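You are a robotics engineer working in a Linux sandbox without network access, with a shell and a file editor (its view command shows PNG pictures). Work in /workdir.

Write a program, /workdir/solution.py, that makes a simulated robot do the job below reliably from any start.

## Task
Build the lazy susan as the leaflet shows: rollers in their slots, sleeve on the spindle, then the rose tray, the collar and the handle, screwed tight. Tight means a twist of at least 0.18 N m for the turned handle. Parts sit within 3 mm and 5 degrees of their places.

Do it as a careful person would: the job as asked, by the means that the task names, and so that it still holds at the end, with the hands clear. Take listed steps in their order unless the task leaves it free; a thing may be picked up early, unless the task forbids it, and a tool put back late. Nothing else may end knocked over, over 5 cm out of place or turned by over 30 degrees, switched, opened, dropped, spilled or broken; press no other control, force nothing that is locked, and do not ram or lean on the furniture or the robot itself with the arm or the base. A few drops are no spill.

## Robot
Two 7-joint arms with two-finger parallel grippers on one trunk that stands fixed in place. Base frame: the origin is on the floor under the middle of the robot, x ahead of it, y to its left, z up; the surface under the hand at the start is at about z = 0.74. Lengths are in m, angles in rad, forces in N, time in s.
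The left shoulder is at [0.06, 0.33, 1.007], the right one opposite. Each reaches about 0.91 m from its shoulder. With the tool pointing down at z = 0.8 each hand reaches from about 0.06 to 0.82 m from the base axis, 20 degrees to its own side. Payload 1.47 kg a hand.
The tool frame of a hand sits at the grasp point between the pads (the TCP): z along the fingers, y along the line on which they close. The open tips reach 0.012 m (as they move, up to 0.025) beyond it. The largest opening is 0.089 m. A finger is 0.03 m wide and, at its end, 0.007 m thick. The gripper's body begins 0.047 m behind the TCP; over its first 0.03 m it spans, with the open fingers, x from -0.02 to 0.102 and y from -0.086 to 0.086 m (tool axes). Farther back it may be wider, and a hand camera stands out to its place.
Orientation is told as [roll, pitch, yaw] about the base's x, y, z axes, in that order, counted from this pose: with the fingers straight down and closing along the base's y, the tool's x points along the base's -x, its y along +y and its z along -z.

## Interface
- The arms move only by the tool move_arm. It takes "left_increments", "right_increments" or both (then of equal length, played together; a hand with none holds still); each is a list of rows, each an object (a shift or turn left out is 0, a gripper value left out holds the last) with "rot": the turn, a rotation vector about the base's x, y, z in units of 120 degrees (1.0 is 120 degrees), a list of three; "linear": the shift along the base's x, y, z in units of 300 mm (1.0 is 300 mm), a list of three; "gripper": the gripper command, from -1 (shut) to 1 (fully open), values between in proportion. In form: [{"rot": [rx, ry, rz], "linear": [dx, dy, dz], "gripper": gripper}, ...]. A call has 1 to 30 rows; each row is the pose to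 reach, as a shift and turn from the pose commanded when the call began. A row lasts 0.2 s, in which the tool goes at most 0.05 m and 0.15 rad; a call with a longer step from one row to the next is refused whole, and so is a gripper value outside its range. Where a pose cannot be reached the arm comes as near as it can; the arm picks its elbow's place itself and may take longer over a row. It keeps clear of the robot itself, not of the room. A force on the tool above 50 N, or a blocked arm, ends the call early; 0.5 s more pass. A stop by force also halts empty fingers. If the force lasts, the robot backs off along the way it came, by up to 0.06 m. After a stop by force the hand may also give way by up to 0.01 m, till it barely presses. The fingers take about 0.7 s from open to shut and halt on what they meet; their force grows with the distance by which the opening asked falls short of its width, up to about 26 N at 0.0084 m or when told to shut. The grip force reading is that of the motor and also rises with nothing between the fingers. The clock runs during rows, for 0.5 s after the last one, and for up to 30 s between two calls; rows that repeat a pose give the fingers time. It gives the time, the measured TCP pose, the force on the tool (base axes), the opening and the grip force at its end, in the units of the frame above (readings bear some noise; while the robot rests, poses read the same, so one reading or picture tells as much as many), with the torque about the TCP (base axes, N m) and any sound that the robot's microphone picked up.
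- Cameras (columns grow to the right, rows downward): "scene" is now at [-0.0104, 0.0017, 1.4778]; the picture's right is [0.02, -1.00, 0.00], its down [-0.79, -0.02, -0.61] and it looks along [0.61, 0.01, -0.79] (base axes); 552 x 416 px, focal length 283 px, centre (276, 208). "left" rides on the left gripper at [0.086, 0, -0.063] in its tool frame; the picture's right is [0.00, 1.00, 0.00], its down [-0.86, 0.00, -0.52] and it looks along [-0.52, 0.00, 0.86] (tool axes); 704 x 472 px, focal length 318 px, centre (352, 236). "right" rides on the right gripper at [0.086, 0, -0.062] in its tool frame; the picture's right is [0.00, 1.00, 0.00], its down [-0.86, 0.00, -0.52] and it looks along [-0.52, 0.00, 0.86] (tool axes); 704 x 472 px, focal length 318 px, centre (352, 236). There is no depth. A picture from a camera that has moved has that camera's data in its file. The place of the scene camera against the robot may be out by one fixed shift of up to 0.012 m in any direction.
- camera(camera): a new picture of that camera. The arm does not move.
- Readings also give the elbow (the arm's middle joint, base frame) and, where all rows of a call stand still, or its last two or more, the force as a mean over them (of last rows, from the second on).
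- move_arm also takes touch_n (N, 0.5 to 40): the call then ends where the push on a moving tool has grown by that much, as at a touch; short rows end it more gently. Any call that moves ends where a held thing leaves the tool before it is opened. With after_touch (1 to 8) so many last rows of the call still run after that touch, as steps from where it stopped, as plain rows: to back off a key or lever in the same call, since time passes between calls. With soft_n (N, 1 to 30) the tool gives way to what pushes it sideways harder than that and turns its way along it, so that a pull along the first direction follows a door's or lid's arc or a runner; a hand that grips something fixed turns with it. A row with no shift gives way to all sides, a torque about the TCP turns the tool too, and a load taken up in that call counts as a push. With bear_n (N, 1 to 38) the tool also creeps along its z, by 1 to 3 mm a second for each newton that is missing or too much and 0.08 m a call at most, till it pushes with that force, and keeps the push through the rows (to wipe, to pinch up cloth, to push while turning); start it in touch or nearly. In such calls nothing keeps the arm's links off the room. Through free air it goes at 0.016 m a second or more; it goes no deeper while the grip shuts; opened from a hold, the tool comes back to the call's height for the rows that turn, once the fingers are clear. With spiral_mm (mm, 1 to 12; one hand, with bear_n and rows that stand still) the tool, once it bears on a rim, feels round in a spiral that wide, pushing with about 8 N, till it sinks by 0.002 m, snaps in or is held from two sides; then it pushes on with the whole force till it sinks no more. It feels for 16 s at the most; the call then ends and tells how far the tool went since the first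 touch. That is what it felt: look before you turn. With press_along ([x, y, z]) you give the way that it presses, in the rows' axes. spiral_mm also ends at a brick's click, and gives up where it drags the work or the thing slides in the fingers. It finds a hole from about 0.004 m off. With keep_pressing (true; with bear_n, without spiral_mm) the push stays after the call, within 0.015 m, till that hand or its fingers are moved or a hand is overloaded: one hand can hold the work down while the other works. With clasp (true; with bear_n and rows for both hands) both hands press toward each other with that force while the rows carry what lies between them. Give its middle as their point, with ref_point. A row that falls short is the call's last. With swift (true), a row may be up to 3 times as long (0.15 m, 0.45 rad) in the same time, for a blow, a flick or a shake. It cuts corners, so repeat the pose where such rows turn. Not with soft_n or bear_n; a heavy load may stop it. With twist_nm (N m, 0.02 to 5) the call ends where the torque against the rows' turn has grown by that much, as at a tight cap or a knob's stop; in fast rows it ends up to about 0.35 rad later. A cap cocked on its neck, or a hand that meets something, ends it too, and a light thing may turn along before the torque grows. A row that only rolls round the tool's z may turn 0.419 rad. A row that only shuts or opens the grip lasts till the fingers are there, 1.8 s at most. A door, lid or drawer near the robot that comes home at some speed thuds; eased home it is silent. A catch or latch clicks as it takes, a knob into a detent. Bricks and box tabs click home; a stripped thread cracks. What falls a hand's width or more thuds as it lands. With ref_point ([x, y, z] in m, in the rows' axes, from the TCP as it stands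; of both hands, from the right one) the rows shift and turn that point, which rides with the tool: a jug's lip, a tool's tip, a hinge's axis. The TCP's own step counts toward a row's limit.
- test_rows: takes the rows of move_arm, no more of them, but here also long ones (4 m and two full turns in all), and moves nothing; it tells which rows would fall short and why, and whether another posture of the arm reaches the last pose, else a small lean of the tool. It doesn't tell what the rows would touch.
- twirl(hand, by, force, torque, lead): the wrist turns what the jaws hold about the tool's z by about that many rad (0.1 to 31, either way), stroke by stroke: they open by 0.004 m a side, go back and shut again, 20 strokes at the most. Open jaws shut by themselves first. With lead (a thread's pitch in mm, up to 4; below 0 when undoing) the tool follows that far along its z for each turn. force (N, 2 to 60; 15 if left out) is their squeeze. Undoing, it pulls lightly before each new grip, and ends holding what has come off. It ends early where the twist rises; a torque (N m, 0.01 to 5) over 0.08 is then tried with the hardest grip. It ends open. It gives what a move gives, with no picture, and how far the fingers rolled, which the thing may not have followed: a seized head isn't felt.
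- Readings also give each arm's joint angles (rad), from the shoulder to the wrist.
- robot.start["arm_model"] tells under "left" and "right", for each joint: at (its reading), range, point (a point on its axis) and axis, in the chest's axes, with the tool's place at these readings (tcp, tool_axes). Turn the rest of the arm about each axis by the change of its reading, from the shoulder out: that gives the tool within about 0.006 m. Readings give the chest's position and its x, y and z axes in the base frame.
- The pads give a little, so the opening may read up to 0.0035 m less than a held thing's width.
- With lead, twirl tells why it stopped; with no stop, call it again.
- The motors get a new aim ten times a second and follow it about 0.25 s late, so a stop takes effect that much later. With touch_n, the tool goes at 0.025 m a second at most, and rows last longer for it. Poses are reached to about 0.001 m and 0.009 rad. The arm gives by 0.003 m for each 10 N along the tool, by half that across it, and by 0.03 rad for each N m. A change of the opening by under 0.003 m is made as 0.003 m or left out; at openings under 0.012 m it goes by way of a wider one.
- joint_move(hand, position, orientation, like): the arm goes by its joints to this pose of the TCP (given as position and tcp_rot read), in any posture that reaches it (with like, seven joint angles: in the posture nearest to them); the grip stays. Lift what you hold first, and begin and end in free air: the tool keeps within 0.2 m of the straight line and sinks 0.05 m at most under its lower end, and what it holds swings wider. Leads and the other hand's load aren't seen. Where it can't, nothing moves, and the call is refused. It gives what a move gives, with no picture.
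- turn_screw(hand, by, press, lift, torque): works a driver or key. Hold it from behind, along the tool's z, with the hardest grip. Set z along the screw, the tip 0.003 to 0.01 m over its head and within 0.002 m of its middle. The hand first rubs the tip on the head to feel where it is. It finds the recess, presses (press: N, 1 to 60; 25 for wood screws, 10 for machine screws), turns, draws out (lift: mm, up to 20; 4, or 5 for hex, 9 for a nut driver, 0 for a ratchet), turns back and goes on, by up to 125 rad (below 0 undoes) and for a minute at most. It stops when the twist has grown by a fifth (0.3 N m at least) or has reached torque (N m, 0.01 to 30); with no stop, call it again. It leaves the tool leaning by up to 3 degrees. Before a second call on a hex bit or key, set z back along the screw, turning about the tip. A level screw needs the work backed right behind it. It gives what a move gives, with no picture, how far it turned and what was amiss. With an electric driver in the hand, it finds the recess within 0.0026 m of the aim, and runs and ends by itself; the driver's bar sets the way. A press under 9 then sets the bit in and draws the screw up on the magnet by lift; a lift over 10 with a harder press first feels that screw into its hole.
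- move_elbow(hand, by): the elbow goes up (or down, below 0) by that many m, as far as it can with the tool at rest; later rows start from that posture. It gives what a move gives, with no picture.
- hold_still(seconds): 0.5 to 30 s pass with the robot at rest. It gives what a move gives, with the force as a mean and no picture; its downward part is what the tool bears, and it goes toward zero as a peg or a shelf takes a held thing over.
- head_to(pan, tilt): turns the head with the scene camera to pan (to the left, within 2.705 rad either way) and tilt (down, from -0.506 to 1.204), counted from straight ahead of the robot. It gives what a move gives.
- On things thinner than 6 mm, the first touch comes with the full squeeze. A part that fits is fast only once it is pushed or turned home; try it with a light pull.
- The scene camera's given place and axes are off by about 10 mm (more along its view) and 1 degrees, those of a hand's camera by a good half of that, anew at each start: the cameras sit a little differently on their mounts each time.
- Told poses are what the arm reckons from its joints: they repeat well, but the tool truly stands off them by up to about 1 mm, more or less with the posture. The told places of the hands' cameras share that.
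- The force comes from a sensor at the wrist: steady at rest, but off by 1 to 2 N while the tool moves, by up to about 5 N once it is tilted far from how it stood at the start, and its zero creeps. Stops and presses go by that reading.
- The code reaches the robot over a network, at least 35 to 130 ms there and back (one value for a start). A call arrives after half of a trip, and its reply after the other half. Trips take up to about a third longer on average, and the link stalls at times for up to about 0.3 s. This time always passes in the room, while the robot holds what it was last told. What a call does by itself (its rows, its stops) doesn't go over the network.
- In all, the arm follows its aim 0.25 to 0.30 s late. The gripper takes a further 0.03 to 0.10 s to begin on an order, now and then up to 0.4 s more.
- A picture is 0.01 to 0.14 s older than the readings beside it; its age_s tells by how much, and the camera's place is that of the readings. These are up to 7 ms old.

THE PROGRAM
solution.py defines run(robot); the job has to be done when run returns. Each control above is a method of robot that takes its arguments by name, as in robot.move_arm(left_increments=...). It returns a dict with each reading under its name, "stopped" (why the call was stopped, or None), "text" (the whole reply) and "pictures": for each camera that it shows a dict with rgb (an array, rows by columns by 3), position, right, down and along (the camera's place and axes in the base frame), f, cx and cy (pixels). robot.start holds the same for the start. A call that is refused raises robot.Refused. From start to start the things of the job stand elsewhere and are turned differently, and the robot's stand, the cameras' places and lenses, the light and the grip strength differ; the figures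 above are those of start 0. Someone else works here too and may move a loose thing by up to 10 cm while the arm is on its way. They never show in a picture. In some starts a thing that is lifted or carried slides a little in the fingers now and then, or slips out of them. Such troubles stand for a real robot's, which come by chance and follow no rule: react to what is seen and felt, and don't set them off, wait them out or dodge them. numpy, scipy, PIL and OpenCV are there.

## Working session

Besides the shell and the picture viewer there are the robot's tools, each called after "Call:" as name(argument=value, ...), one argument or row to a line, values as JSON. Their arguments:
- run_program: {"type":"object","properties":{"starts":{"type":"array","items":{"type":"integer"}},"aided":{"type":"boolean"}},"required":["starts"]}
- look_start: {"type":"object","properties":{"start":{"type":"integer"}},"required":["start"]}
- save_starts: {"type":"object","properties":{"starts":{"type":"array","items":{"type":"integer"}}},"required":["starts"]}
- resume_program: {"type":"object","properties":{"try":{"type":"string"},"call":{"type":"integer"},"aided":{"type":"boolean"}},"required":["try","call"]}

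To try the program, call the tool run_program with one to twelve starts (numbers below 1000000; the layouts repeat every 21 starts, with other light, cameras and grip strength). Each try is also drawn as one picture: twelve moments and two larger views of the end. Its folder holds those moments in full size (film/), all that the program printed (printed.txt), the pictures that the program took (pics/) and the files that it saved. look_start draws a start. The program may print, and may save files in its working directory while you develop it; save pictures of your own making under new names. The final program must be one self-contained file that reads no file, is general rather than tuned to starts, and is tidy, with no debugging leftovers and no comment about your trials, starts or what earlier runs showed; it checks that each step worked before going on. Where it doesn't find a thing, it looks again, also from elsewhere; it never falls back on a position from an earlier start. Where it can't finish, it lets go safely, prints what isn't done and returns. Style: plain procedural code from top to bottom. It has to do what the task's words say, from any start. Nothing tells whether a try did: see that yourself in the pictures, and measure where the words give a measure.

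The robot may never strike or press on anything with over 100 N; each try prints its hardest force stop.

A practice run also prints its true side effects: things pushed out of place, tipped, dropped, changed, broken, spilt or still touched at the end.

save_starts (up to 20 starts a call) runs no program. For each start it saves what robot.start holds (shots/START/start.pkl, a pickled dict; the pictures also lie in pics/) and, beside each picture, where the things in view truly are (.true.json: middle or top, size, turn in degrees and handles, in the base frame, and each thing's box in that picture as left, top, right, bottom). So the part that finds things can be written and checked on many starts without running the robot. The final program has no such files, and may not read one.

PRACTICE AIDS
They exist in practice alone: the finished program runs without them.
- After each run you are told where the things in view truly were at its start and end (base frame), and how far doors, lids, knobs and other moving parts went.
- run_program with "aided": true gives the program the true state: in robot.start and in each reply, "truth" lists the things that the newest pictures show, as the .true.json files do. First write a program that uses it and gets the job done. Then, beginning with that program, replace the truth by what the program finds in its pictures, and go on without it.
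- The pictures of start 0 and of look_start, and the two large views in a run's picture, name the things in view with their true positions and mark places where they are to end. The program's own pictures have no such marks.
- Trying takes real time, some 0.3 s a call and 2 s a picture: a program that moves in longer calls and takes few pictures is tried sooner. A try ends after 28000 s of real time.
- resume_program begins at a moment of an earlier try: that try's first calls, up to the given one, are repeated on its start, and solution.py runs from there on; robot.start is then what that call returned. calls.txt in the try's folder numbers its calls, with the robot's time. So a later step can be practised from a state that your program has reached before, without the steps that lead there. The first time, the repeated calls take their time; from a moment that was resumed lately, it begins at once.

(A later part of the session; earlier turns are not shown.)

Call:
look_start(
  start=20,
)

```text
time_s: 0.0
left_position: [0.3548, 0.1647, 1.0989]
left_tcp_rot: [-0.001, 0.0, 0.002]
left_force: [0.0, 0.0, 0.0]
left_torque: [0.0, 0.0, 0.0]
left_opening: 0.0888
left_grip_force: 0.0
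left_joint angles: [0.909, -0.496, -0.295, 2.107, -0.136, 1.511, -2.485]
left_elbow: [0.014, 0.4149, 1.289]
right_position: [0.4483, -0.1148, 1.0058]
right_tcp_rot: [0.0, 0.0, 0.0]
right_force: [0.0, 0.0, 0.0]
right_torque: [0.0, 0.0, 0.0]
right_opening: 0.0888
right_grip_force: 0.0
right_joint angles: [0.632, -0.108, -0.12, 2.049, -0.014, 1.201, -2.625]
right_elbow: [0.0798, -0.323, 1.304]
chest position: [0.0001, -0.0, 1.0072]
chest axes: [[1.0, 0.0, 0.0], [0.0, 1.0, 0.0], [0.0, 0.0, 1.0]]
head pan, tilt: [0.422, 0.923]
pictures: runs/002_start20/pics/000_scene.png, runs/002_start20/pics/000_right.png, runs/002_start20/pics/000_left.png
```

View /workdir/runs/002_start20/pics/000_right.png

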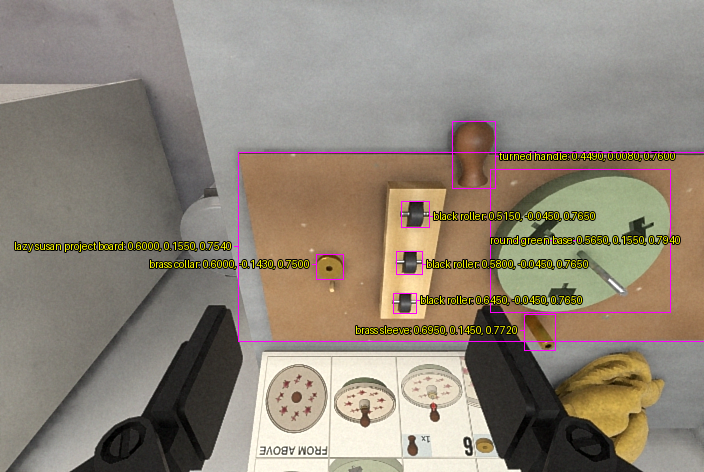

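```bash
cd /workdir; python3 -c "
from PIL import Image
W=Image.new('RGB',(3*660,4*400))
for i,n in enumerate([1,2,4,6,8,9,10,11,12,14,17,19]):
    im=Image.open(f'shots/{n}/pics/000_right.png').crop((160,100,600,367)).resize((660,400),Image.LANCZOS)
    W.paste(im,((i%3)*660,(i//3)*400))
W.save(f'v/m0.png')
"
```

```text
(no output)
```

View /workdir/v/m0.png

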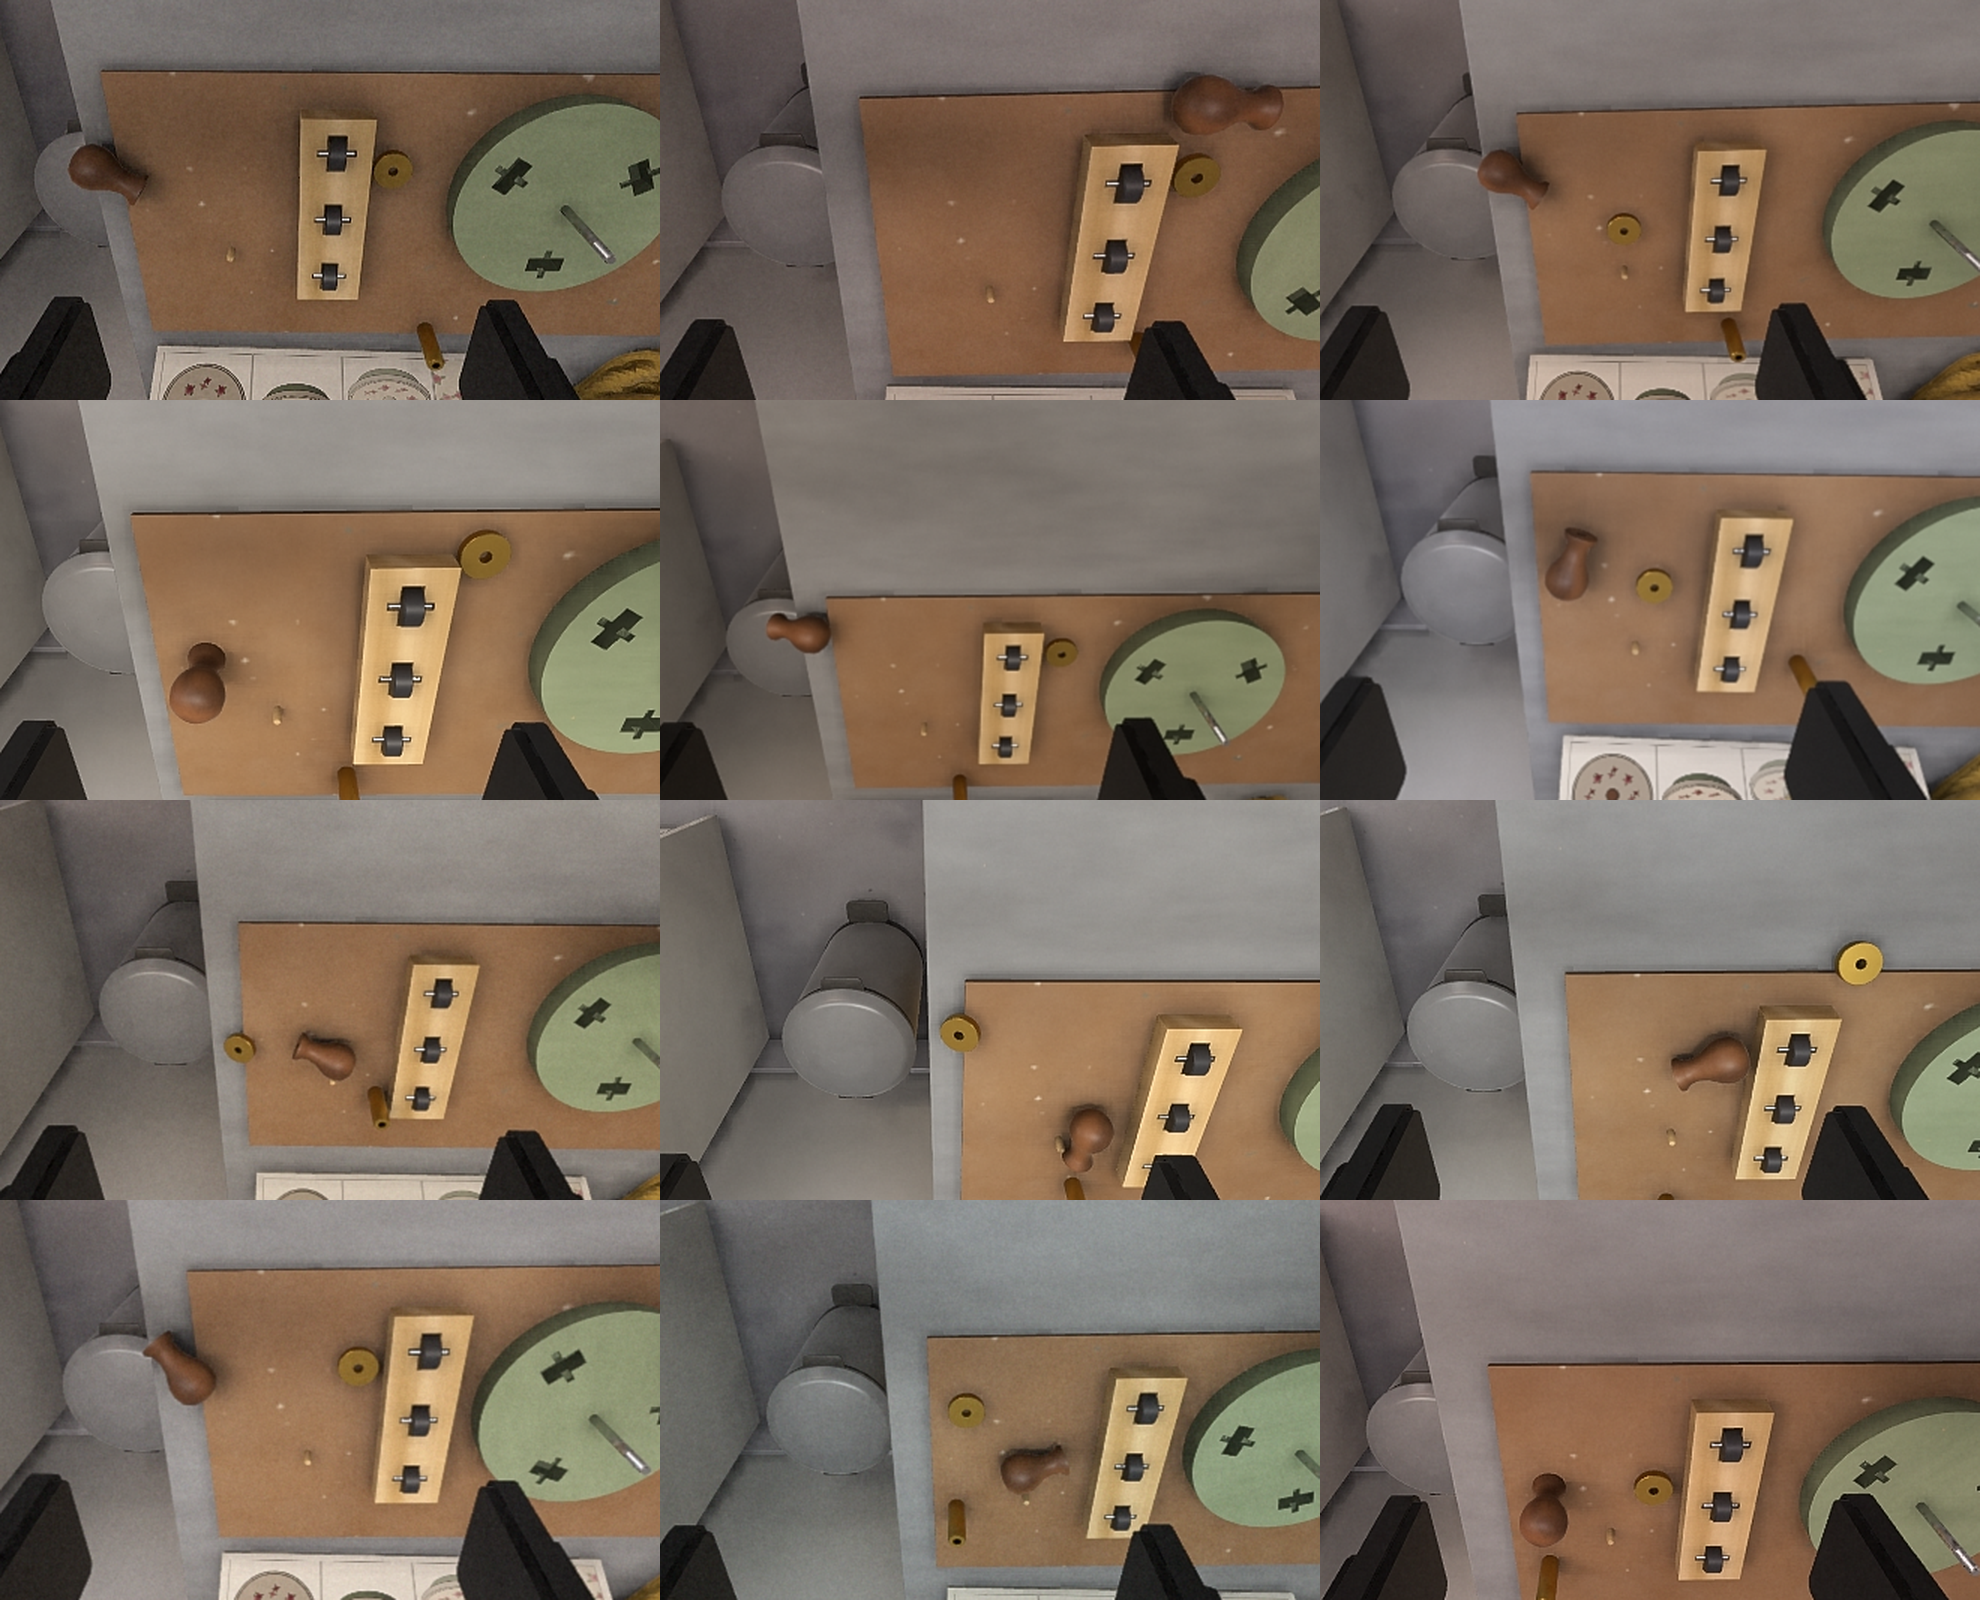

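```bash
mkdir -p /workdir/dev; cd /workdir; cat > dev/lib0.py <<'EOF'
import math, pickle, json, time
import numpy as np
from scipy.spatial.transform import Rotation as Rot
R0 = np.diag([-1.0, 1.0, -1.0])
S = {}
LOG = []
def note(r):
    S['r'] = r
    return r
def pose(hand):
    r = S['r']
    return np.array(r[hand + '_position']), Rot.from_euler('xyz', r[hand + '_tcp_rot']).as_matrix() @ R0
def tool(yaw=0.0, pitch=0.0, roll=0.0):
    return Rot.from_euler('xyz', [roll, pitch, yaw]).as_matrix() @ R0
def gcmd(w):
    return float(np.clip(w / 0.089 * 2 - 1, -1, 1))
def go(robot, hand, p=None, R=None, w=None, step=0.04, rstep=0.13, hold=0, **kw):
    p0, Ra = pose(hand)
    d = np.zeros(3) if p is None else np.array(p) - p0
    rv = np.zeros(3) if R is None else Rot.from_matrix(R @ Ra.T).as_rotvec()
    n = max(1, math.ceil(np.linalg.norm(d) / step), math.ceil(np.linalg.norm(rv) / rstep))
    n = min(n, 30 - hold)
    rows = []
    for i in list(range(1, n + 1)) + [n] * hold:
        row = {'linear': list(d * i / n / 0.3), 'rot': list(rv * i / n / math.radians(120))}
        if w is not None: row['gripper'] = gcmd(w)
        rows.append(row)
    r = note(robot.move_arm(**{hand + '_increments': rows}, **kw))
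    if r['stopped']: print('stopped', r['stopped'])
    return r
def snap(robot, cam, tag=''):
    r = robot.camera(camera=cam)
    p = dict(r['pictures'][cam])
    p['tag'] = tag; p['cam'] = cam; p['truth'] = r.get('truth')
    if cam != 'scene':
        p['pose'] = pose(cam); p['opening'] = S['r'][cam + '_opening']
    LOG.append(p)
    return p
def dump():
    pickle.dump(LOG, open('log.pkl', 'wb'))
def thing(robot, name):
    return [t for t in robot.start['truth'] if name in t['name']]
def show(hand, tag=''):
    r = S['r']
    print(tag, r['time_s'], *[f"{k}={r[hand + '_' + k]}" for k in ['position', 'tcp_rot', 'force', 'torque', 'opening', 'grip_force']], r['stopped'])
def view(robot, hand, target, dist, yaw=0.0, pitch=0.0):
    R = tool(yaw, pitch)
    along = R @ np.array([-0.5174, 0, 0.8557])
    cam = np.array(target) - along * dist
    p = cam - R @ np.array([0.086, 0, -0.063])
    go(robot, hand, p, R)
    return snap(robot, hand)
EOF
cat > dev/e1.py <<'EOF'
def run(robot):
    note(robot.start)
    print(type(robot.start['truth']))
    T = {k: np.array(thing(robot, k)[0]['centre']) for k in ['base', 'roller', 'sleeve', 'tray', 'collar', 'handle']}
    r = go(robot, 'left', [0.45, 0.35, 1.02]); print(r['text']); print(r.keys(), list(r['pictures']))
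    r = robot.camera(camera='left'); print(r['text'], r.keys())
    # leaflet
    go(robot, 'right', [0.66, -0.08, 0.93], tool(0, -0.75)); snap(robot, 'right', 'leaflet')
    go(robot, 'right', [0.73, -0.03, 0.93], tool(0, -0.75)); snap(robot, 'right', 'leaflet')
    go(robot, 'right', [0.73, -0.15, 0.93], tool(0, -0.75)); snap(robot, 'right', 'leaflet')
    go(robot, 'right', [0.55, -0.1, 0.95], tool(0, 0))
    view(robot, 'right', [0.626, 0.056, 0.77], 0.21, 0, 0.0)
    view(robot, 'right', [0.626, 0.056, 0.77], 0.21, 0, 0.5)
    go(robot, 'right', [0.59, 0.056, 0.86], tool(0, -0.5)); snap(robot, 'right')
    go(robot, 'right', [0.55, -0.1, 0.9], tool(0, 0))
    go(robot, 'right', [0.577, -0.144, 0.81], tool(0, 0)); snap(robot, 'right')
    go(robot, 'right', [0.62, -0.29, 0.82], tool(0, 0)); snap(robot, 'right')
    go(robot, 'right', [0.62, -0.29, 0.86], tool(0, 0))
    go(robot, 'right', [0.754, -0.124, 0.84], tool(0, 0)); snap(robot, 'right')
    go(robot, 'right', [0.5, -0.29, 0.95], tool(0, 0))
    go(robot, 'left', [0.603, 0.323, 0.83], tool(0, 0)); snap(robot, 'left')
    go(robot, 'left', [0.42, 0.323, 0.80], tool(0, -0.6)); snap(robot, 'left')
    dump()
EOF
cat dev/lib0.py dev/e1.py > solution.py
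```

```text
(no output)
```

Call:
run_program(
  starts=[0],
  aided=true,
)

```text
start 0: the program ran to its end; ended at 34 s after 28 calls; force stops 0; side effects: none; picture: runs/003_start0/film.png
truly, at the start (base frame, m): round green base middle [0.626, 0.056, 0.794], turned -90.0 degrees; black roller middle [0.577, -0.144, 0.765], turned -180.0 degrees; black roller middle [0.642, -0.144, 0.765], turned -180.0 degrees; black roller middle [0.707, -0.143, 0.765], turned -180.0 degrees; brass sleeve middle [0.754, -0.124, 0.772], turned 97.0 degrees; rose tray middle [0.603, 0.323, 0.765], turned -168.0 degrees; brass collar middle [0.64, -0.243, 0.75], turned 127.0 degrees; turned handle middle [0.601, -0.312, 0.764], turned 134.0 degrees; lazy susan project board middle [0.661, 0.057, 0.754], turned -90.0 degrees
truly, at the end (base frame, m): round green base middle [0.626, 0.056, 0.794], turned -90.0 degrees; black roller middle [0.577, -0.144, 0.765], turned -180.0 degrees; black roller middle [0.642, -0.144, 0.765], turned -180.0 degrees; black roller middle [0.707, -0.143, 0.765], turned -180.0 degrees; brass sleeve middle [0.754, -0.124, 0.772], turned 97.0 degrees; rose tray middle [0.603, 0.323, 0.765], turned -168.0 degrees; brass collar middle [0.64, -0.243, 0.75], turned 127.0 degrees; turned handle middle [0.601, -0.312, 0.764], turned 134.0 degrees; lazy susan project board middle [0.661, 0.057, 0.754], turned -90.0 degrees
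<class 'list'>
stopped stopped in row 7 (left hand): the arm was blocked (forearm on something outside); the commanded pose is now the measured one
time_s: 2.3
left_position: [0.4501, 0.3469, 1.0197]
left_tcp_rot: [-0.002, 0.0, 0.005]
left_force: [0.1, 0.0, 0.1]
left_torque: [0.0, 0.02, 0.0]
left_opening: 0.0889
left_grip_force: 0.0
left_joint angles: [0.421, -0.325, -0.408, 2.189, -0.131, 1.255, -3.063]
left_elbow: [0.025, 0.369, 1.2999]
right_position: [0.4966, -0.2747, 0.9909]
right_tcp_rot: [0.0, 0.0, 0.002]
right_force: [-0.1, -0.2, 0.0]
right_torque: [0.02, -0.02, 0.0]
right_opening: 0.0889
right_grip_force: 0.1
right_joint angles: [1.4, -0.318, -1.155, 2.086, -0.312, 1.204, -2.765]
right_elbow: [0.0949, -0.4081, 1.2921]
left joints allow a turn about the tool's z of: [0.0, -6.283]
the left forearm leant on something, up to 32 N
chest position: [0.0001, -0.0001, 1.0071]
chest axes: [[1.0, 0.0, -0.0001], [0.0, 1.0, 0.0002], [0.0001, -0.0002, 1.0]]
head pan, tilt: [0.019, 0.911]
stops so far: 1
stopped in row 7 (left hand): the arm was blocked (forearm on something outside); the commanded pose is now the measured one
dict_keys(['stopped', 'text', 'time_s', 'left_position', 'left_tcp_rot', 'left_force', 'left_torque', 'left_opening', 'left_grip_force', 'left_joint angles', 'left_elbow', 'right_position', 'right_tcp_rot', 'right_force', 'right_torque', 'right_opening', 'right_grip_force', 'right_joint angles', 'right_elbow', "left joints allow a turn about the tool's z of", 'the left forearm leant on something, up to 32 N', 'chest position', 'chest axes', 'head pan, tilt', 'stops so far', 'stopped in row 7 (left hand)', 'truth', 'pictures']) []
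taken dict_keys(['stopped', 'text', 'taken', 'truth', 'pictures'])
stopped stopped in row 5 (left hand): the arm was blocked (forearm on something outside); the commanded pose is now the measured one
stopped stopped in row 1 (left hand): the arm was blocked (forearm on something outside); the commanded pose is now the measured one
```

View /workdir/runs/003_start0/film.png

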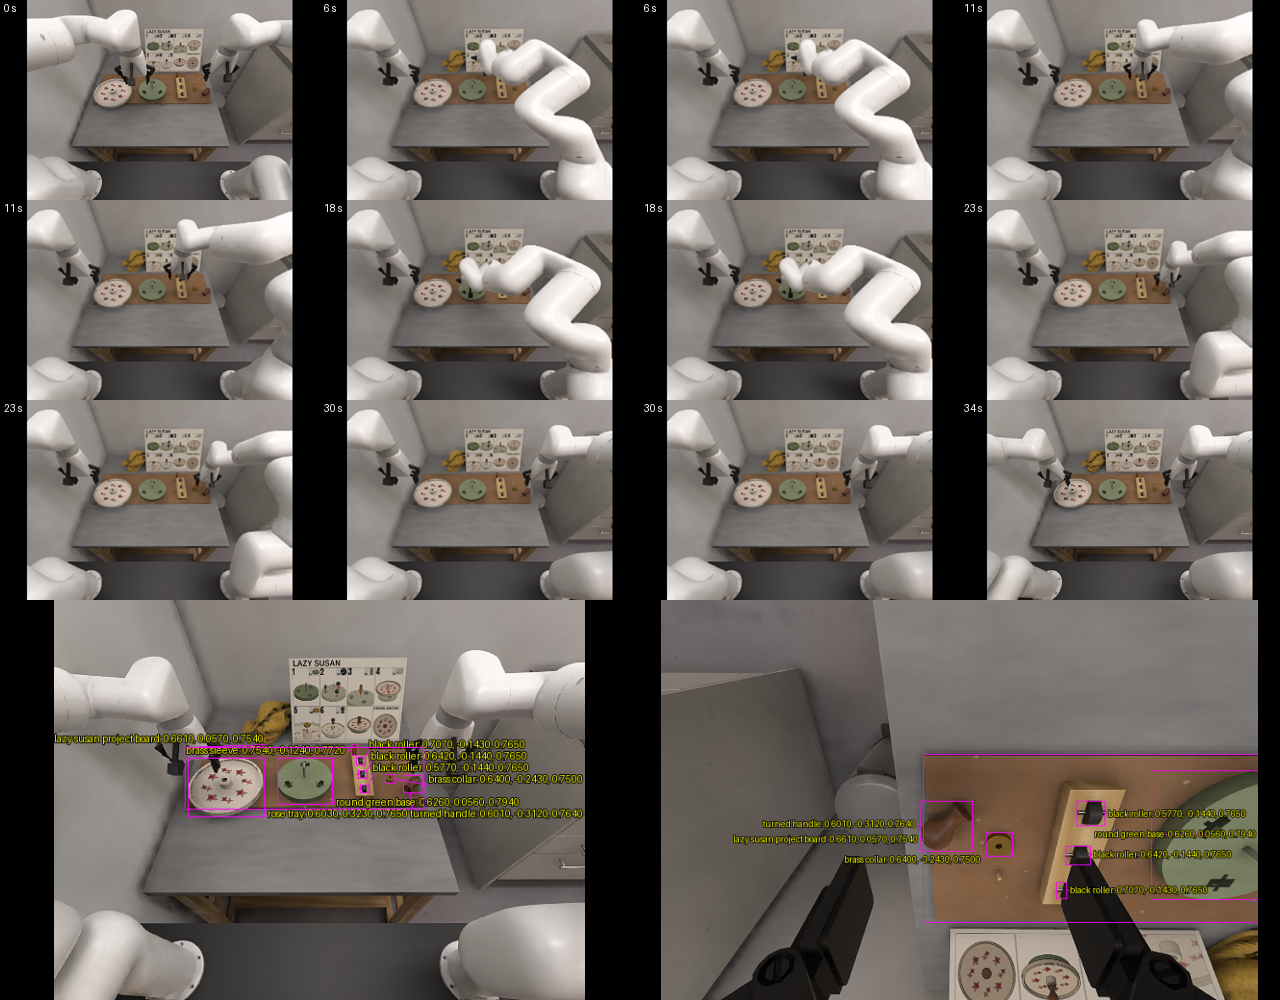

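```bash
cd /workdir/runs/003_start0; ls . film pics; cat calls.txt | cut -c1-250
```

```text
.:
calls.txt
film
film.png
log.pkl
pics
printed.txt
solution.py

film:
00_0s.png
01_6s.png
02_6s.png
03_11s.png
04_11s.png
05_18s.png
06_18s.png
07_23s.png
08_23s.png
09_30s.png
10_30s.png
11_34s.png

pics:
000_left.json
000_left.png
000_right.json
000_right.png
000_scene.json
000_scene.png
002_left.json
002_left.png
004_right.json
004_right.png
007_right.json
007_right.png
009_right.json
009_right.png
013_right.json
013_right.png
015_right.json
015_right.png
018_right.json
018_right.png
021_right.json
021_right.png
024_right.json
024_right.png
027_right.json
027_right.png
031_left.json
031_left.png
033_left.json
033_left.png
1 2.3 s move_arm
2 2.4 s camera
3 4.6 s move_arm
4 4.7 s camera
5 6.2 s move_arm
6 6.3 s camera
7 8.6 s move_arm
8 8.7 s camera
9 11.5 s move_arm
10 14.0 s move_arm
11 14.1 s camera
12 15.5 s move_arm
13 15.6 s camera
14 17.5 s move_arm
15 17.6 s camera
16 20.1 s move_arm
17 21.4 s move_arm
18 21.5 s camera
19 23.0 s move_arm
20 23.1 s camera
21 24.2 s move_arm
22 26.9 s move_arm
23 27.0 s camera
24 30.3 s move_arm
25 32.9 s move_arm
26 33.1 s camera
27 34.0 s move_arm
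28 34.1 s camera
```

```bash
cd /workdir; cat > dev/mont.py <<'EOF'
import sys
from PIL import Image
# mont.py out cols scale rot files...
out, cols, sc, rot = sys.argv[1], int(sys.argv[2]), float(sys.argv[3]), int(sys.argv[4])
ims=[Image.open(f).convert('RGB') for f in sys.argv[5:]]
ims=[i.rotate(rot).resize((int(i.width*sc),int(i.height*sc)),Image.LANCZOS) for i in ims]
w=max(i.width for i in ims); h=max(i.height for i in ims)
W=Image.new('RGB',(w*cols,h*((len(ims)+cols-1)//cols)))
for k,i in enumerate(ims): W.paste(i,((k%cols)*w,(k//cols)*h))
W.save(out)
EOF
P=runs/003_start0/pics; python3 dev/mont.py v/a.png 1 2 180 $P/007_right.png;  python3 dev/mont.py v/b.png 2 1.3 180 $P/013_right.png $P/015_right.png $P/018_right.png $P/021_right.png $P/024_right.png $P/027_right.png
```

```text
(no output)
```

View /workdir/v/a.png

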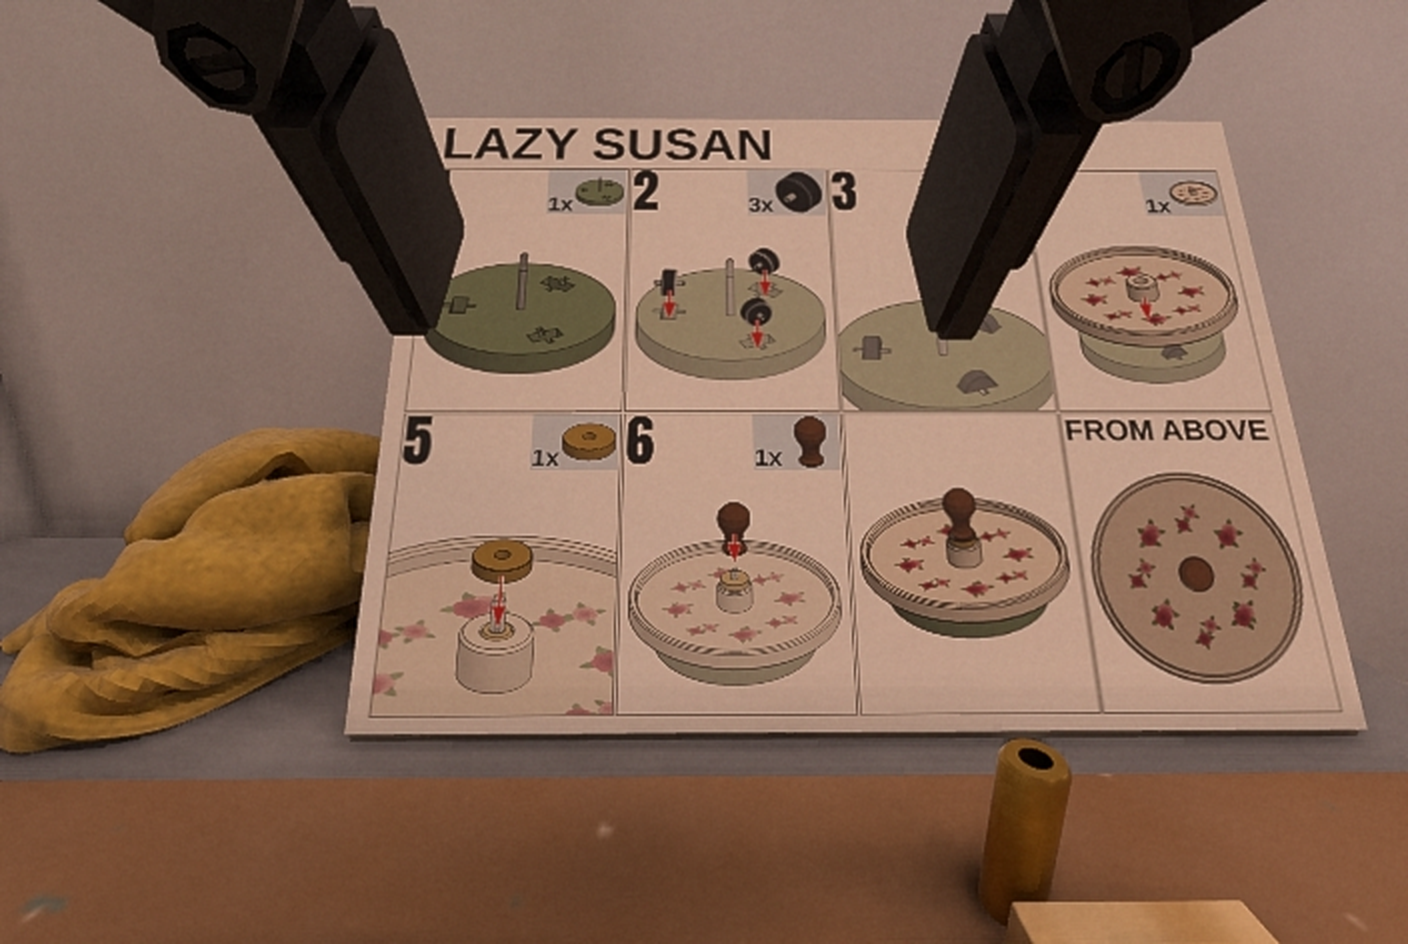

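View /workdir/v/b.png

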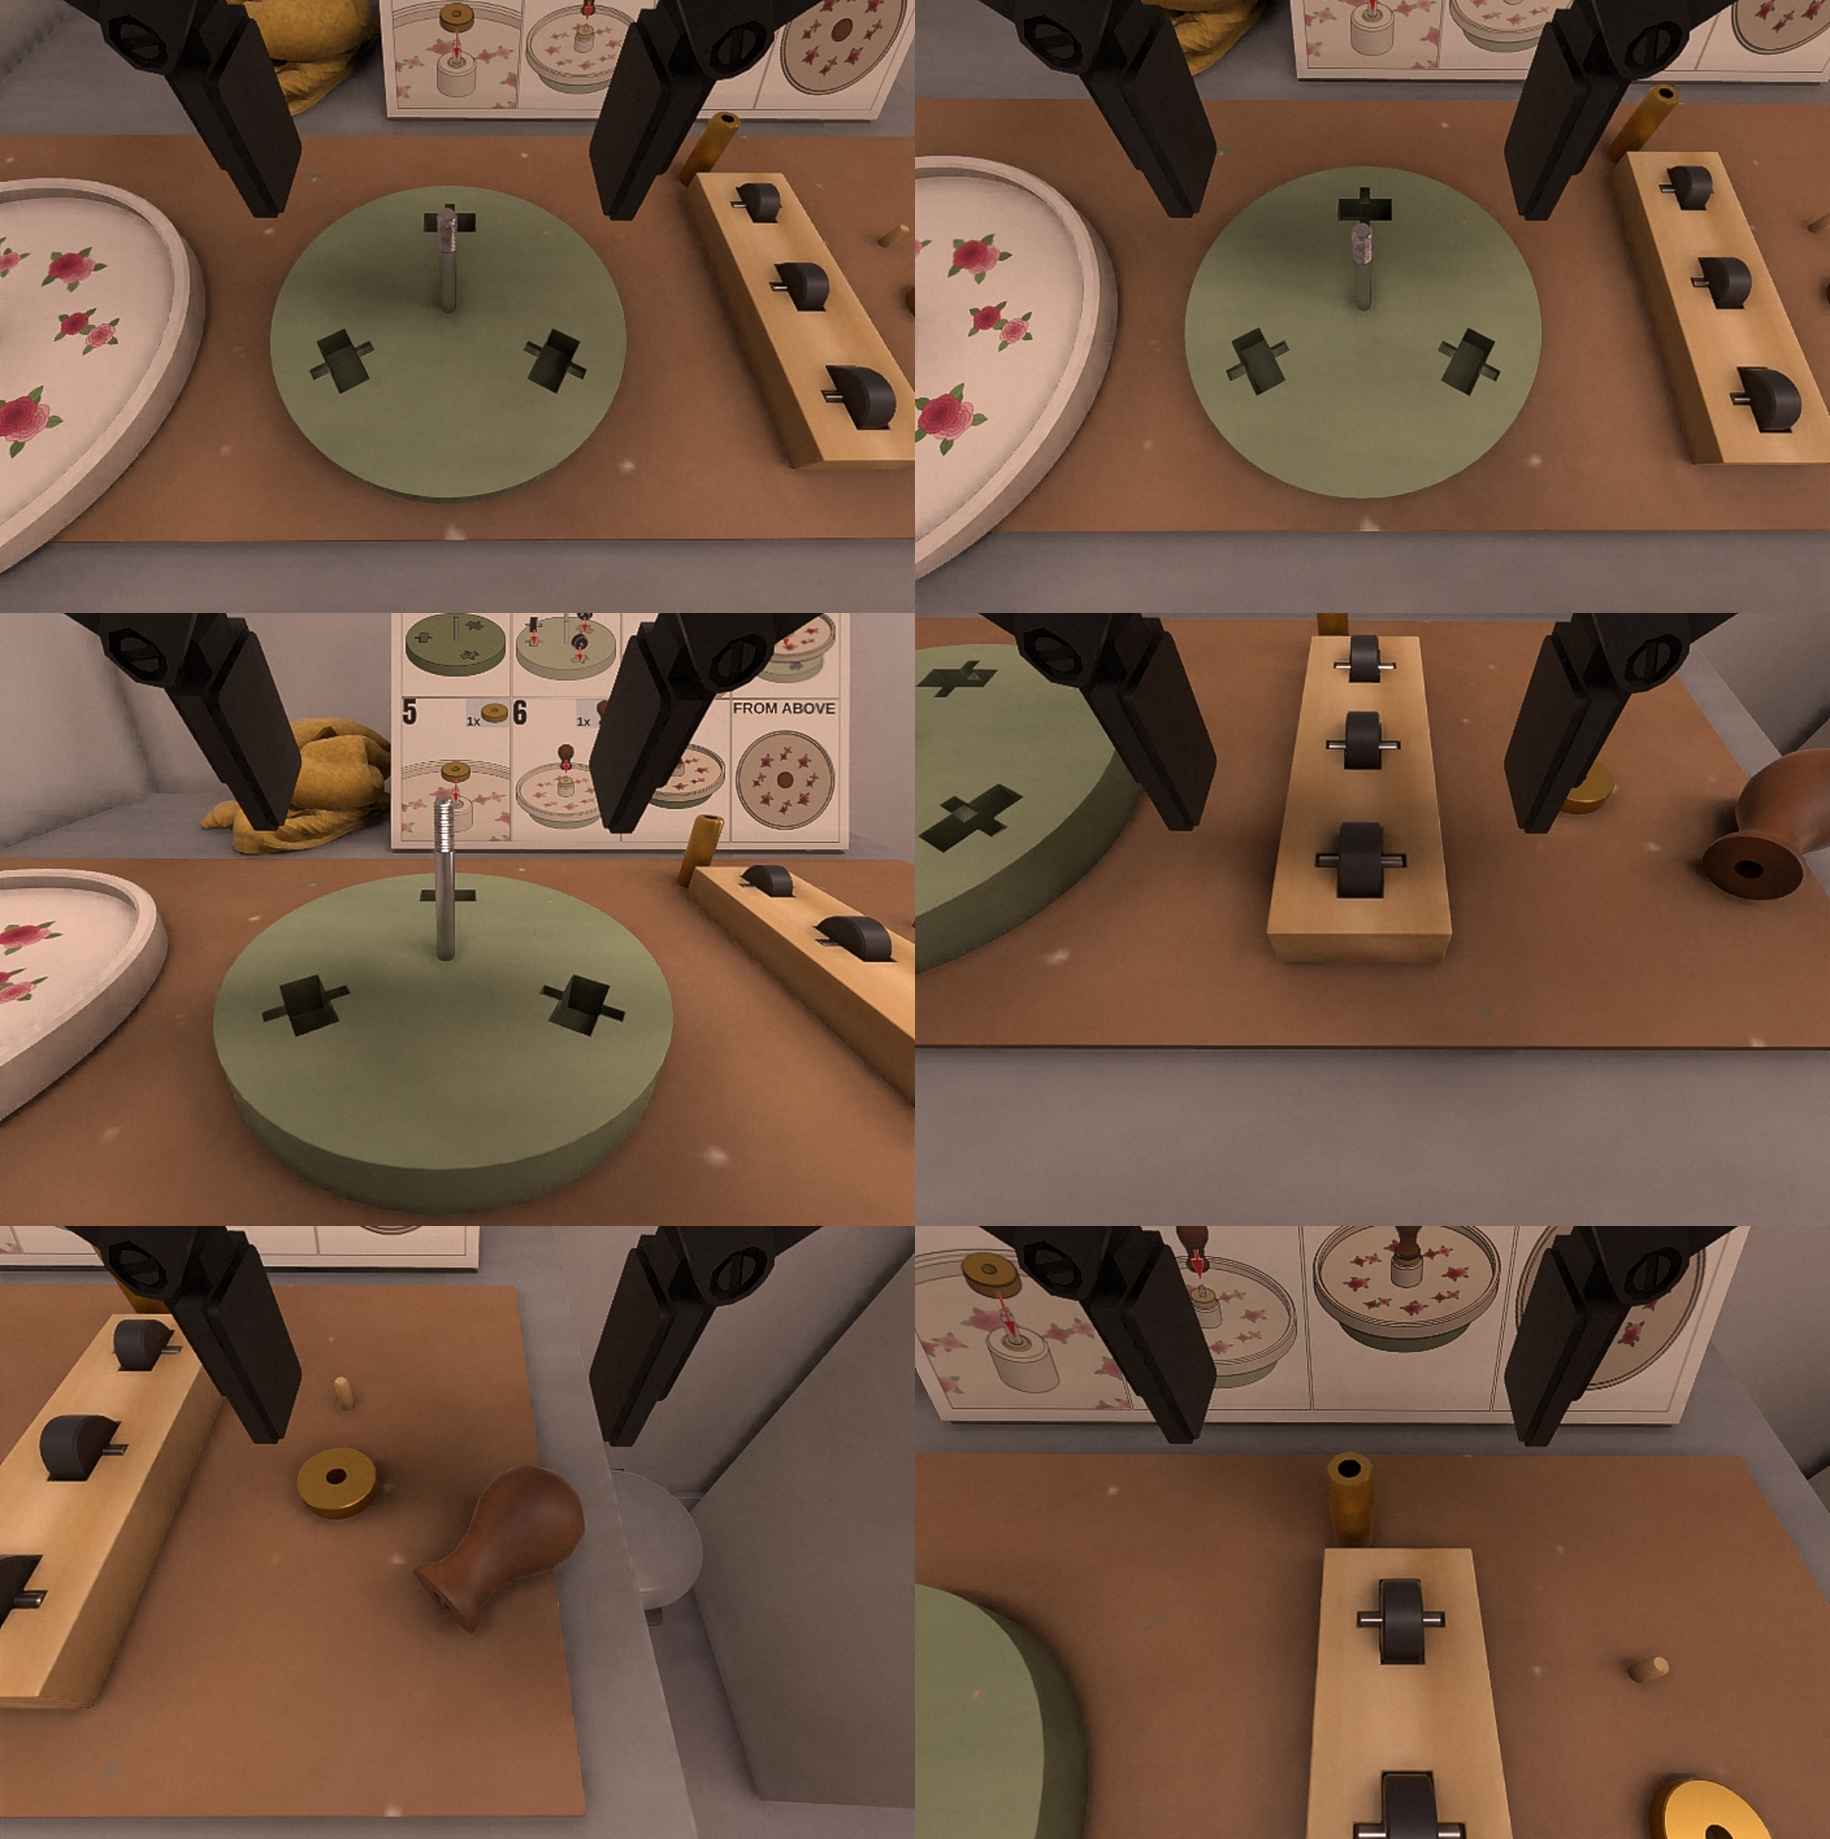

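```bash
cd /workdir; python3 -c "
import json,pickle,numpy as np
L=np.array([0.06,0.33]);R=np.array([0.06,-0.33])
for n in range(20):
    seen={}
    for c in ['scene','left','right']:
        for t in json.load(open(f'shots/{n}/pics/000_{c}.true.json'))['things']:
            if 'yaw' in t: seen[(t['name'],tuple(t['centre']))]=t
    print(n,' '.join(f\"{t['name'].split()[-1][:4]} {np.linalg.norm(t['centre'][:2]-L)*100:.0f}/{np.linalg.norm(t['centre'][:2]-R)*100:.0f}\" for t in seen.values() if 'board' not in t['name']))
"
python3 dev/mont.py v/a.png 2 1 180 runs/003_start0/pics/002_left.png runs/003_start0/pics/033_left.png shots/9/pics/000_left.png shots/4/pics/000_left.png
```

```text
0 base 63/69 roll 70/55 roll 75/61 roll 80/67 slee 83/72 tray 54/85 coll 82/59 hand 84/54
1 base 56/67 roll 63/52 roll 68/58 roll 73/64 slee 75/76 tray 53/89 coll 62/56 hand 79/49
2 base 54/76 roll 56/57 roll 62/63 roll 67/68 slee 70/75 tray 55/99 coll 54/61 hand 49/56
3 base 61/81 roll 60/61 roll 66/66 roll 71/72 slee 70/75 tray 57/98 coll 65/59 hand 73/63
4 base 56/68 roll 63/53 roll 68/58 roll 73/64 slee 77/72 tray 50/85 coll 74/55 hand 78/47
5 base 53/70 roll 59/54 roll 64/59 roll 69/65 slee 68/81 tray 48/90 coll 62/64 hand 67/52
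6 base 55/70 roll 61/54 roll 66/60 roll 71/66 slee 78/71 tray 49/89 coll 55/54 hand 76/55
7 base 60/71 roll 66/56 roll 71/62 roll 76/68 slee 74/84 tray 50/88 coll 77/62 hand 79/54
8 base 60/71 roll 66/56 roll 71/62 roll 76/68 slee 86/74 tray 51/89 coll 63/59 hand 80/48
9 base 54/70 roll 60/54 roll 65/60 roll 71/66 slee 67/70 tray 55/93 coll 69/55 hand 72/50
10 base 51/77 roll 53/60 roll 59/65 roll 65/70 slee 68/69 tray 51/97 coll 71/57 hand 65/60
11 base 67/72 roll 74/59 roll 79/65 roll 84/71 slee 92/74 tray 65/94 coll 87/54 hand 86/66
12 base 58/75 roll 63/59 roll 68/65 roll 74/71 slee 86/76 tray 57/96 coll 55/55 hand 68/58
13 base 58/69 roll 60/54 roll 65/59 roll 71/65 slee 78/65 tray 50/91 coll 67/50 hand 75/54
14 base 56/68 roll 59/54 roll 64/60 roll 69/66 slee 72/77 tray 47/91 coll 64/53 hand 74/49
15 base 52/74 roll 56/57 roll 61/63 roll 67/68 slee 69/79 tray 54/96 coll 62/53 hand 71/55
16 base 58/63 roll 62/51 roll 67/57 roll 72/63 slee 87/62 tray 52/89 coll 71/54 hand 77/50
17 base 58/74 roll 60/61 roll 65/67 roll 71/72 slee 80/66 tray 54/98 coll 70/55 hand 71/63
18 base 69/77 roll 70/60 roll 75/66 roll 81/72 slee 89/75 tray 58/93 coll 78/63 hand 83/59
19 base 62/71 roll 65/56 roll 70/62 roll 76/68 slee 87/67 tray 59/92 coll 73/60 hand 80/57
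```

View /workdir/v/a.png

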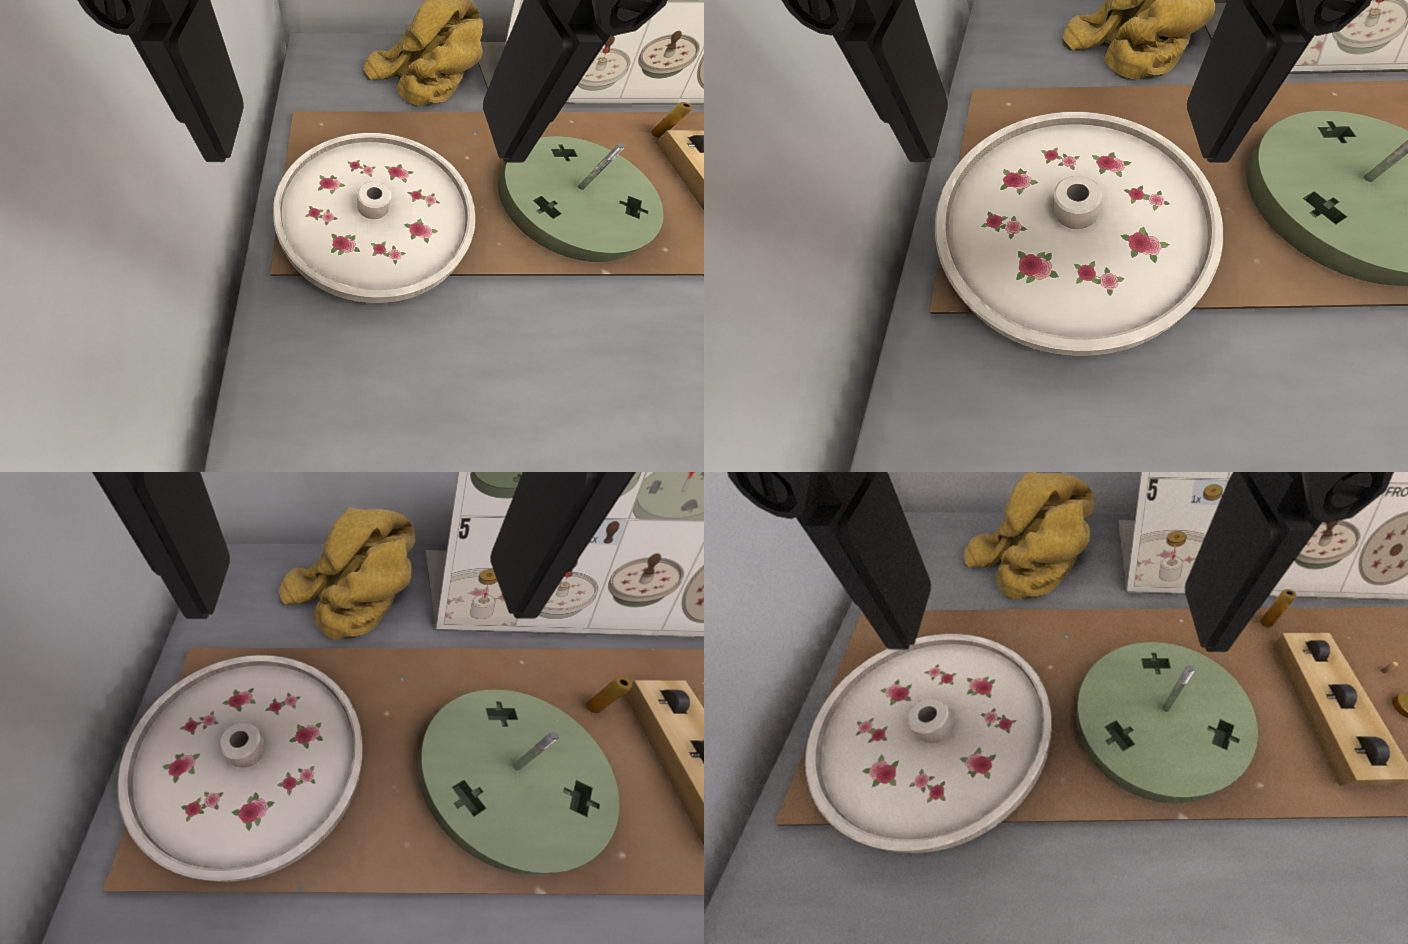

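```bash
cd /workdir; python3 -c "
import json,pickle,numpy as np
from scipy.spatial.transform import Rotation as Rot
np.set_printoptions(precision=4,suppress=True,linewidth=200)
R0=np.diag([-1.,1,-1])
for n in range(20):
    s=pickle.load(open(f'shots/{n}/start.pkl','rb'))
    o=[]
    for h in ['left','right']:
        p=s['pictures'][h]; R=Rot.from_euler('xyz',s[h+'_tcp_rot']).as_matrix()@R0
        o+=[R.T@(p['position']-s[h+'_position']),R.T@p['along'],(R.T@p['right'])[0].round(3),p['f'],p['rgb'].shape[:2]]
    print(n,*o, s['left_joint angles'][6], s['right_joint angles'][6])
"
python3 dev/mont.py v/a.png 4 0.6 180 shots/{0,1,2,3,5,7,8,9,10,11,12,13}/pics/000_right.png
```

```text
0 [ 0.087   0.0007 -0.0627] [-0.5173  0.0018  0.8559] 0.001 318.5 (472, 704) [ 0.0867 -0.0001 -0.0624] [-0.5174  0.0013  0.8557] -0.0 318.5 (472, 704) -2.62 -2.763
1 [ 0.0859 -0.0009 -0.0631] [-0.517   0.0002  0.856 ] 0.0 318.5 (472, 704) [ 0.0857 -0.0003 -0.0633] [-0.5178  0.0001  0.8555] -0.0 318.5 (472, 704) -2.719 -2.48
2 [ 0.0854  0.0002 -0.0628] [-0.5167 -0.0002  0.8562] -0.002 318.5 (472, 704) [ 0.0859  0.0005 -0.0633] [-0.5172 -0.0006  0.8558] -0.002 318.5 (472, 704) -2.747 -2.625
3 [ 0.0869  0.0007 -0.0626] [-0.5177 -0.0001  0.8555] -0.001 318.5 (472, 704) [ 0.087  -0.0002 -0.0635] [-0.516  -0.0007  0.8566] -0.0 318.5 (472, 704) -2.351 -2.47
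4 [ 0.087  -0.001  -0.0625] [-0.5175 -0.0025  0.8557] -0.001 318.5 (472, 704) [ 0.086  -0.0009 -0.0635] [-0.5175 -0.0013  0.8557] -0.001 318.5 (472, 704) -2.663 -2.433
5 [ 0.0867  0.0007 -0.0625] [-0.5184 -0.001   0.8552] -0.001 318.5 (472, 704) [ 0.087   0.0001 -0.0633] [-0.5174 -0.0017  0.8558] -0.001 318.5 (472, 704) -2.733 -2.464
6 [ 0.0847 -0.0003 -0.0627] [-0.5163 -0.0017  0.8564] -0.002 318.5 (472, 704) [ 0.0853  0.0006 -0.0632] [-0.5165 -0.0007  0.8563] -0.002 318.5 (472, 704) -2.663 -2.541
7 [ 0.0878  0.0004 -0.0627] [-0.5177 -0.0019  0.8556] 0.0 318.5 (472, 704) [ 0.087  -0.0008 -0.0634] [-0.5177 -0.002   0.8556] 0.0 318.5 (472, 704) -2.676 2.388
8 [ 0.0856  0.0014 -0.0626] [-0.5172  0.0004  0.8559] -0.0 318.5 (472, 704) [ 0.0865  0.0009 -0.0637] [-0.5161  0.0005  0.8565] -0.0 318.5 (472, 704) -2.712 -2.429
9 [ 0.0862 -0.0011 -0.0626] [-0.5169 -0.0012  0.856 ] -0.002 318.5 (472, 704) [ 0.0855 -0.0009 -0.0634] [-0.5171 -0.0001  0.856 ] -0.0 318.5 (472, 704) -2.606 -2.438
10 [ 0.0857  0.0015 -0.0627] [-0.5182 -0.0001  0.8553] -0.001 318.5 (472, 704) [ 0.0867  0.0007 -0.0633] [-0.5187 -0.0001  0.855 ] 0.0 318.5 (472, 704) -2.351 -2.461
11 [ 0.0839  0.0002 -0.0612] [-0.5169 -0.0002  0.8561] -0.001 318.5 (472, 704) [ 0.0857  0.0006 -0.0636] [-0.5175  0.0009  0.8557] 0.0 318.5 (472, 704) -2.595 2.658
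12 [ 0.0867 -0.0014 -0.0628] [-0.5172  0.0003  0.8559] 0.002 318.5 (472, 704) [ 0.0859 -0.0009 -0.0634] [-0.5177  0.0009  0.8556] 0.002 318.5 (472, 704) -2.421 -2.426
13 [ 0.0857  0.001  -0.0624] [-0.5178 -0.0008  0.8556] -0.002 318.5 (472, 704) [ 0.0865  0.0011 -0.0635] [-0.5179 -0.0007  0.8555] -0.002 318.5 (472, 704) -2.646 -2.4
14 [ 0.0865  0.0015 -0.0629] [-0.5158 -0.0006  0.8567] -0.0 318.5 (472, 704) [ 0.0882  0.0001 -0.0625] [-0.5151 -0.0003  0.8571] 0.001 318.5 (472, 704) -2.709 -2.466
15 [ 0.0863  0.0012 -0.0628] [-0.517   0.0005  0.856 ] -0.001 318.5 (472, 704) [ 0.0871  0.0003 -0.0634] [-0.5178  0.0012  0.8555] 0.0 318.5 (472, 704) -2.583 -2.618
16 [ 0.0857 -0.0009 -0.0605] [-0.5175  0.0001  0.8557] 0.0 318.5 (472, 704) [ 0.0858 -0.0008 -0.0631] [-0.5178 -0.0005  0.8555] 0.0 318.5 (472, 704) -2.417 -2.819
17 [ 0.0869 -0.0009 -0.0629] [-0.5161  0.0017  0.8565] 0.0 318.5 (472, 704) [ 0.0863 -0.0008 -0.0634] [-0.5166  0.0008  0.8562] 0.0 318.5 (472, 704) -2.707 -2.435
18 [ 0.0867  0.001  -0.0626] [-0.5174 -0.0005  0.8557] 0.001 318.5 (472, 704) [ 0.0924  0.0006 -0.0601] [-0.5176 -0.0017  0.8556] -0.0 318.5 (472, 704) -2.693 -2.428
19 [ 0.0859  0.001  -0.0628] [-0.5176 -0.      0.8556] -0.001 318.5 (472, 704) [ 0.0865  0.0008 -0.0636] [-0.5176 -0.0007  0.8556] -0.0 318.5 (472, 704) -2.623 -2.435
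```

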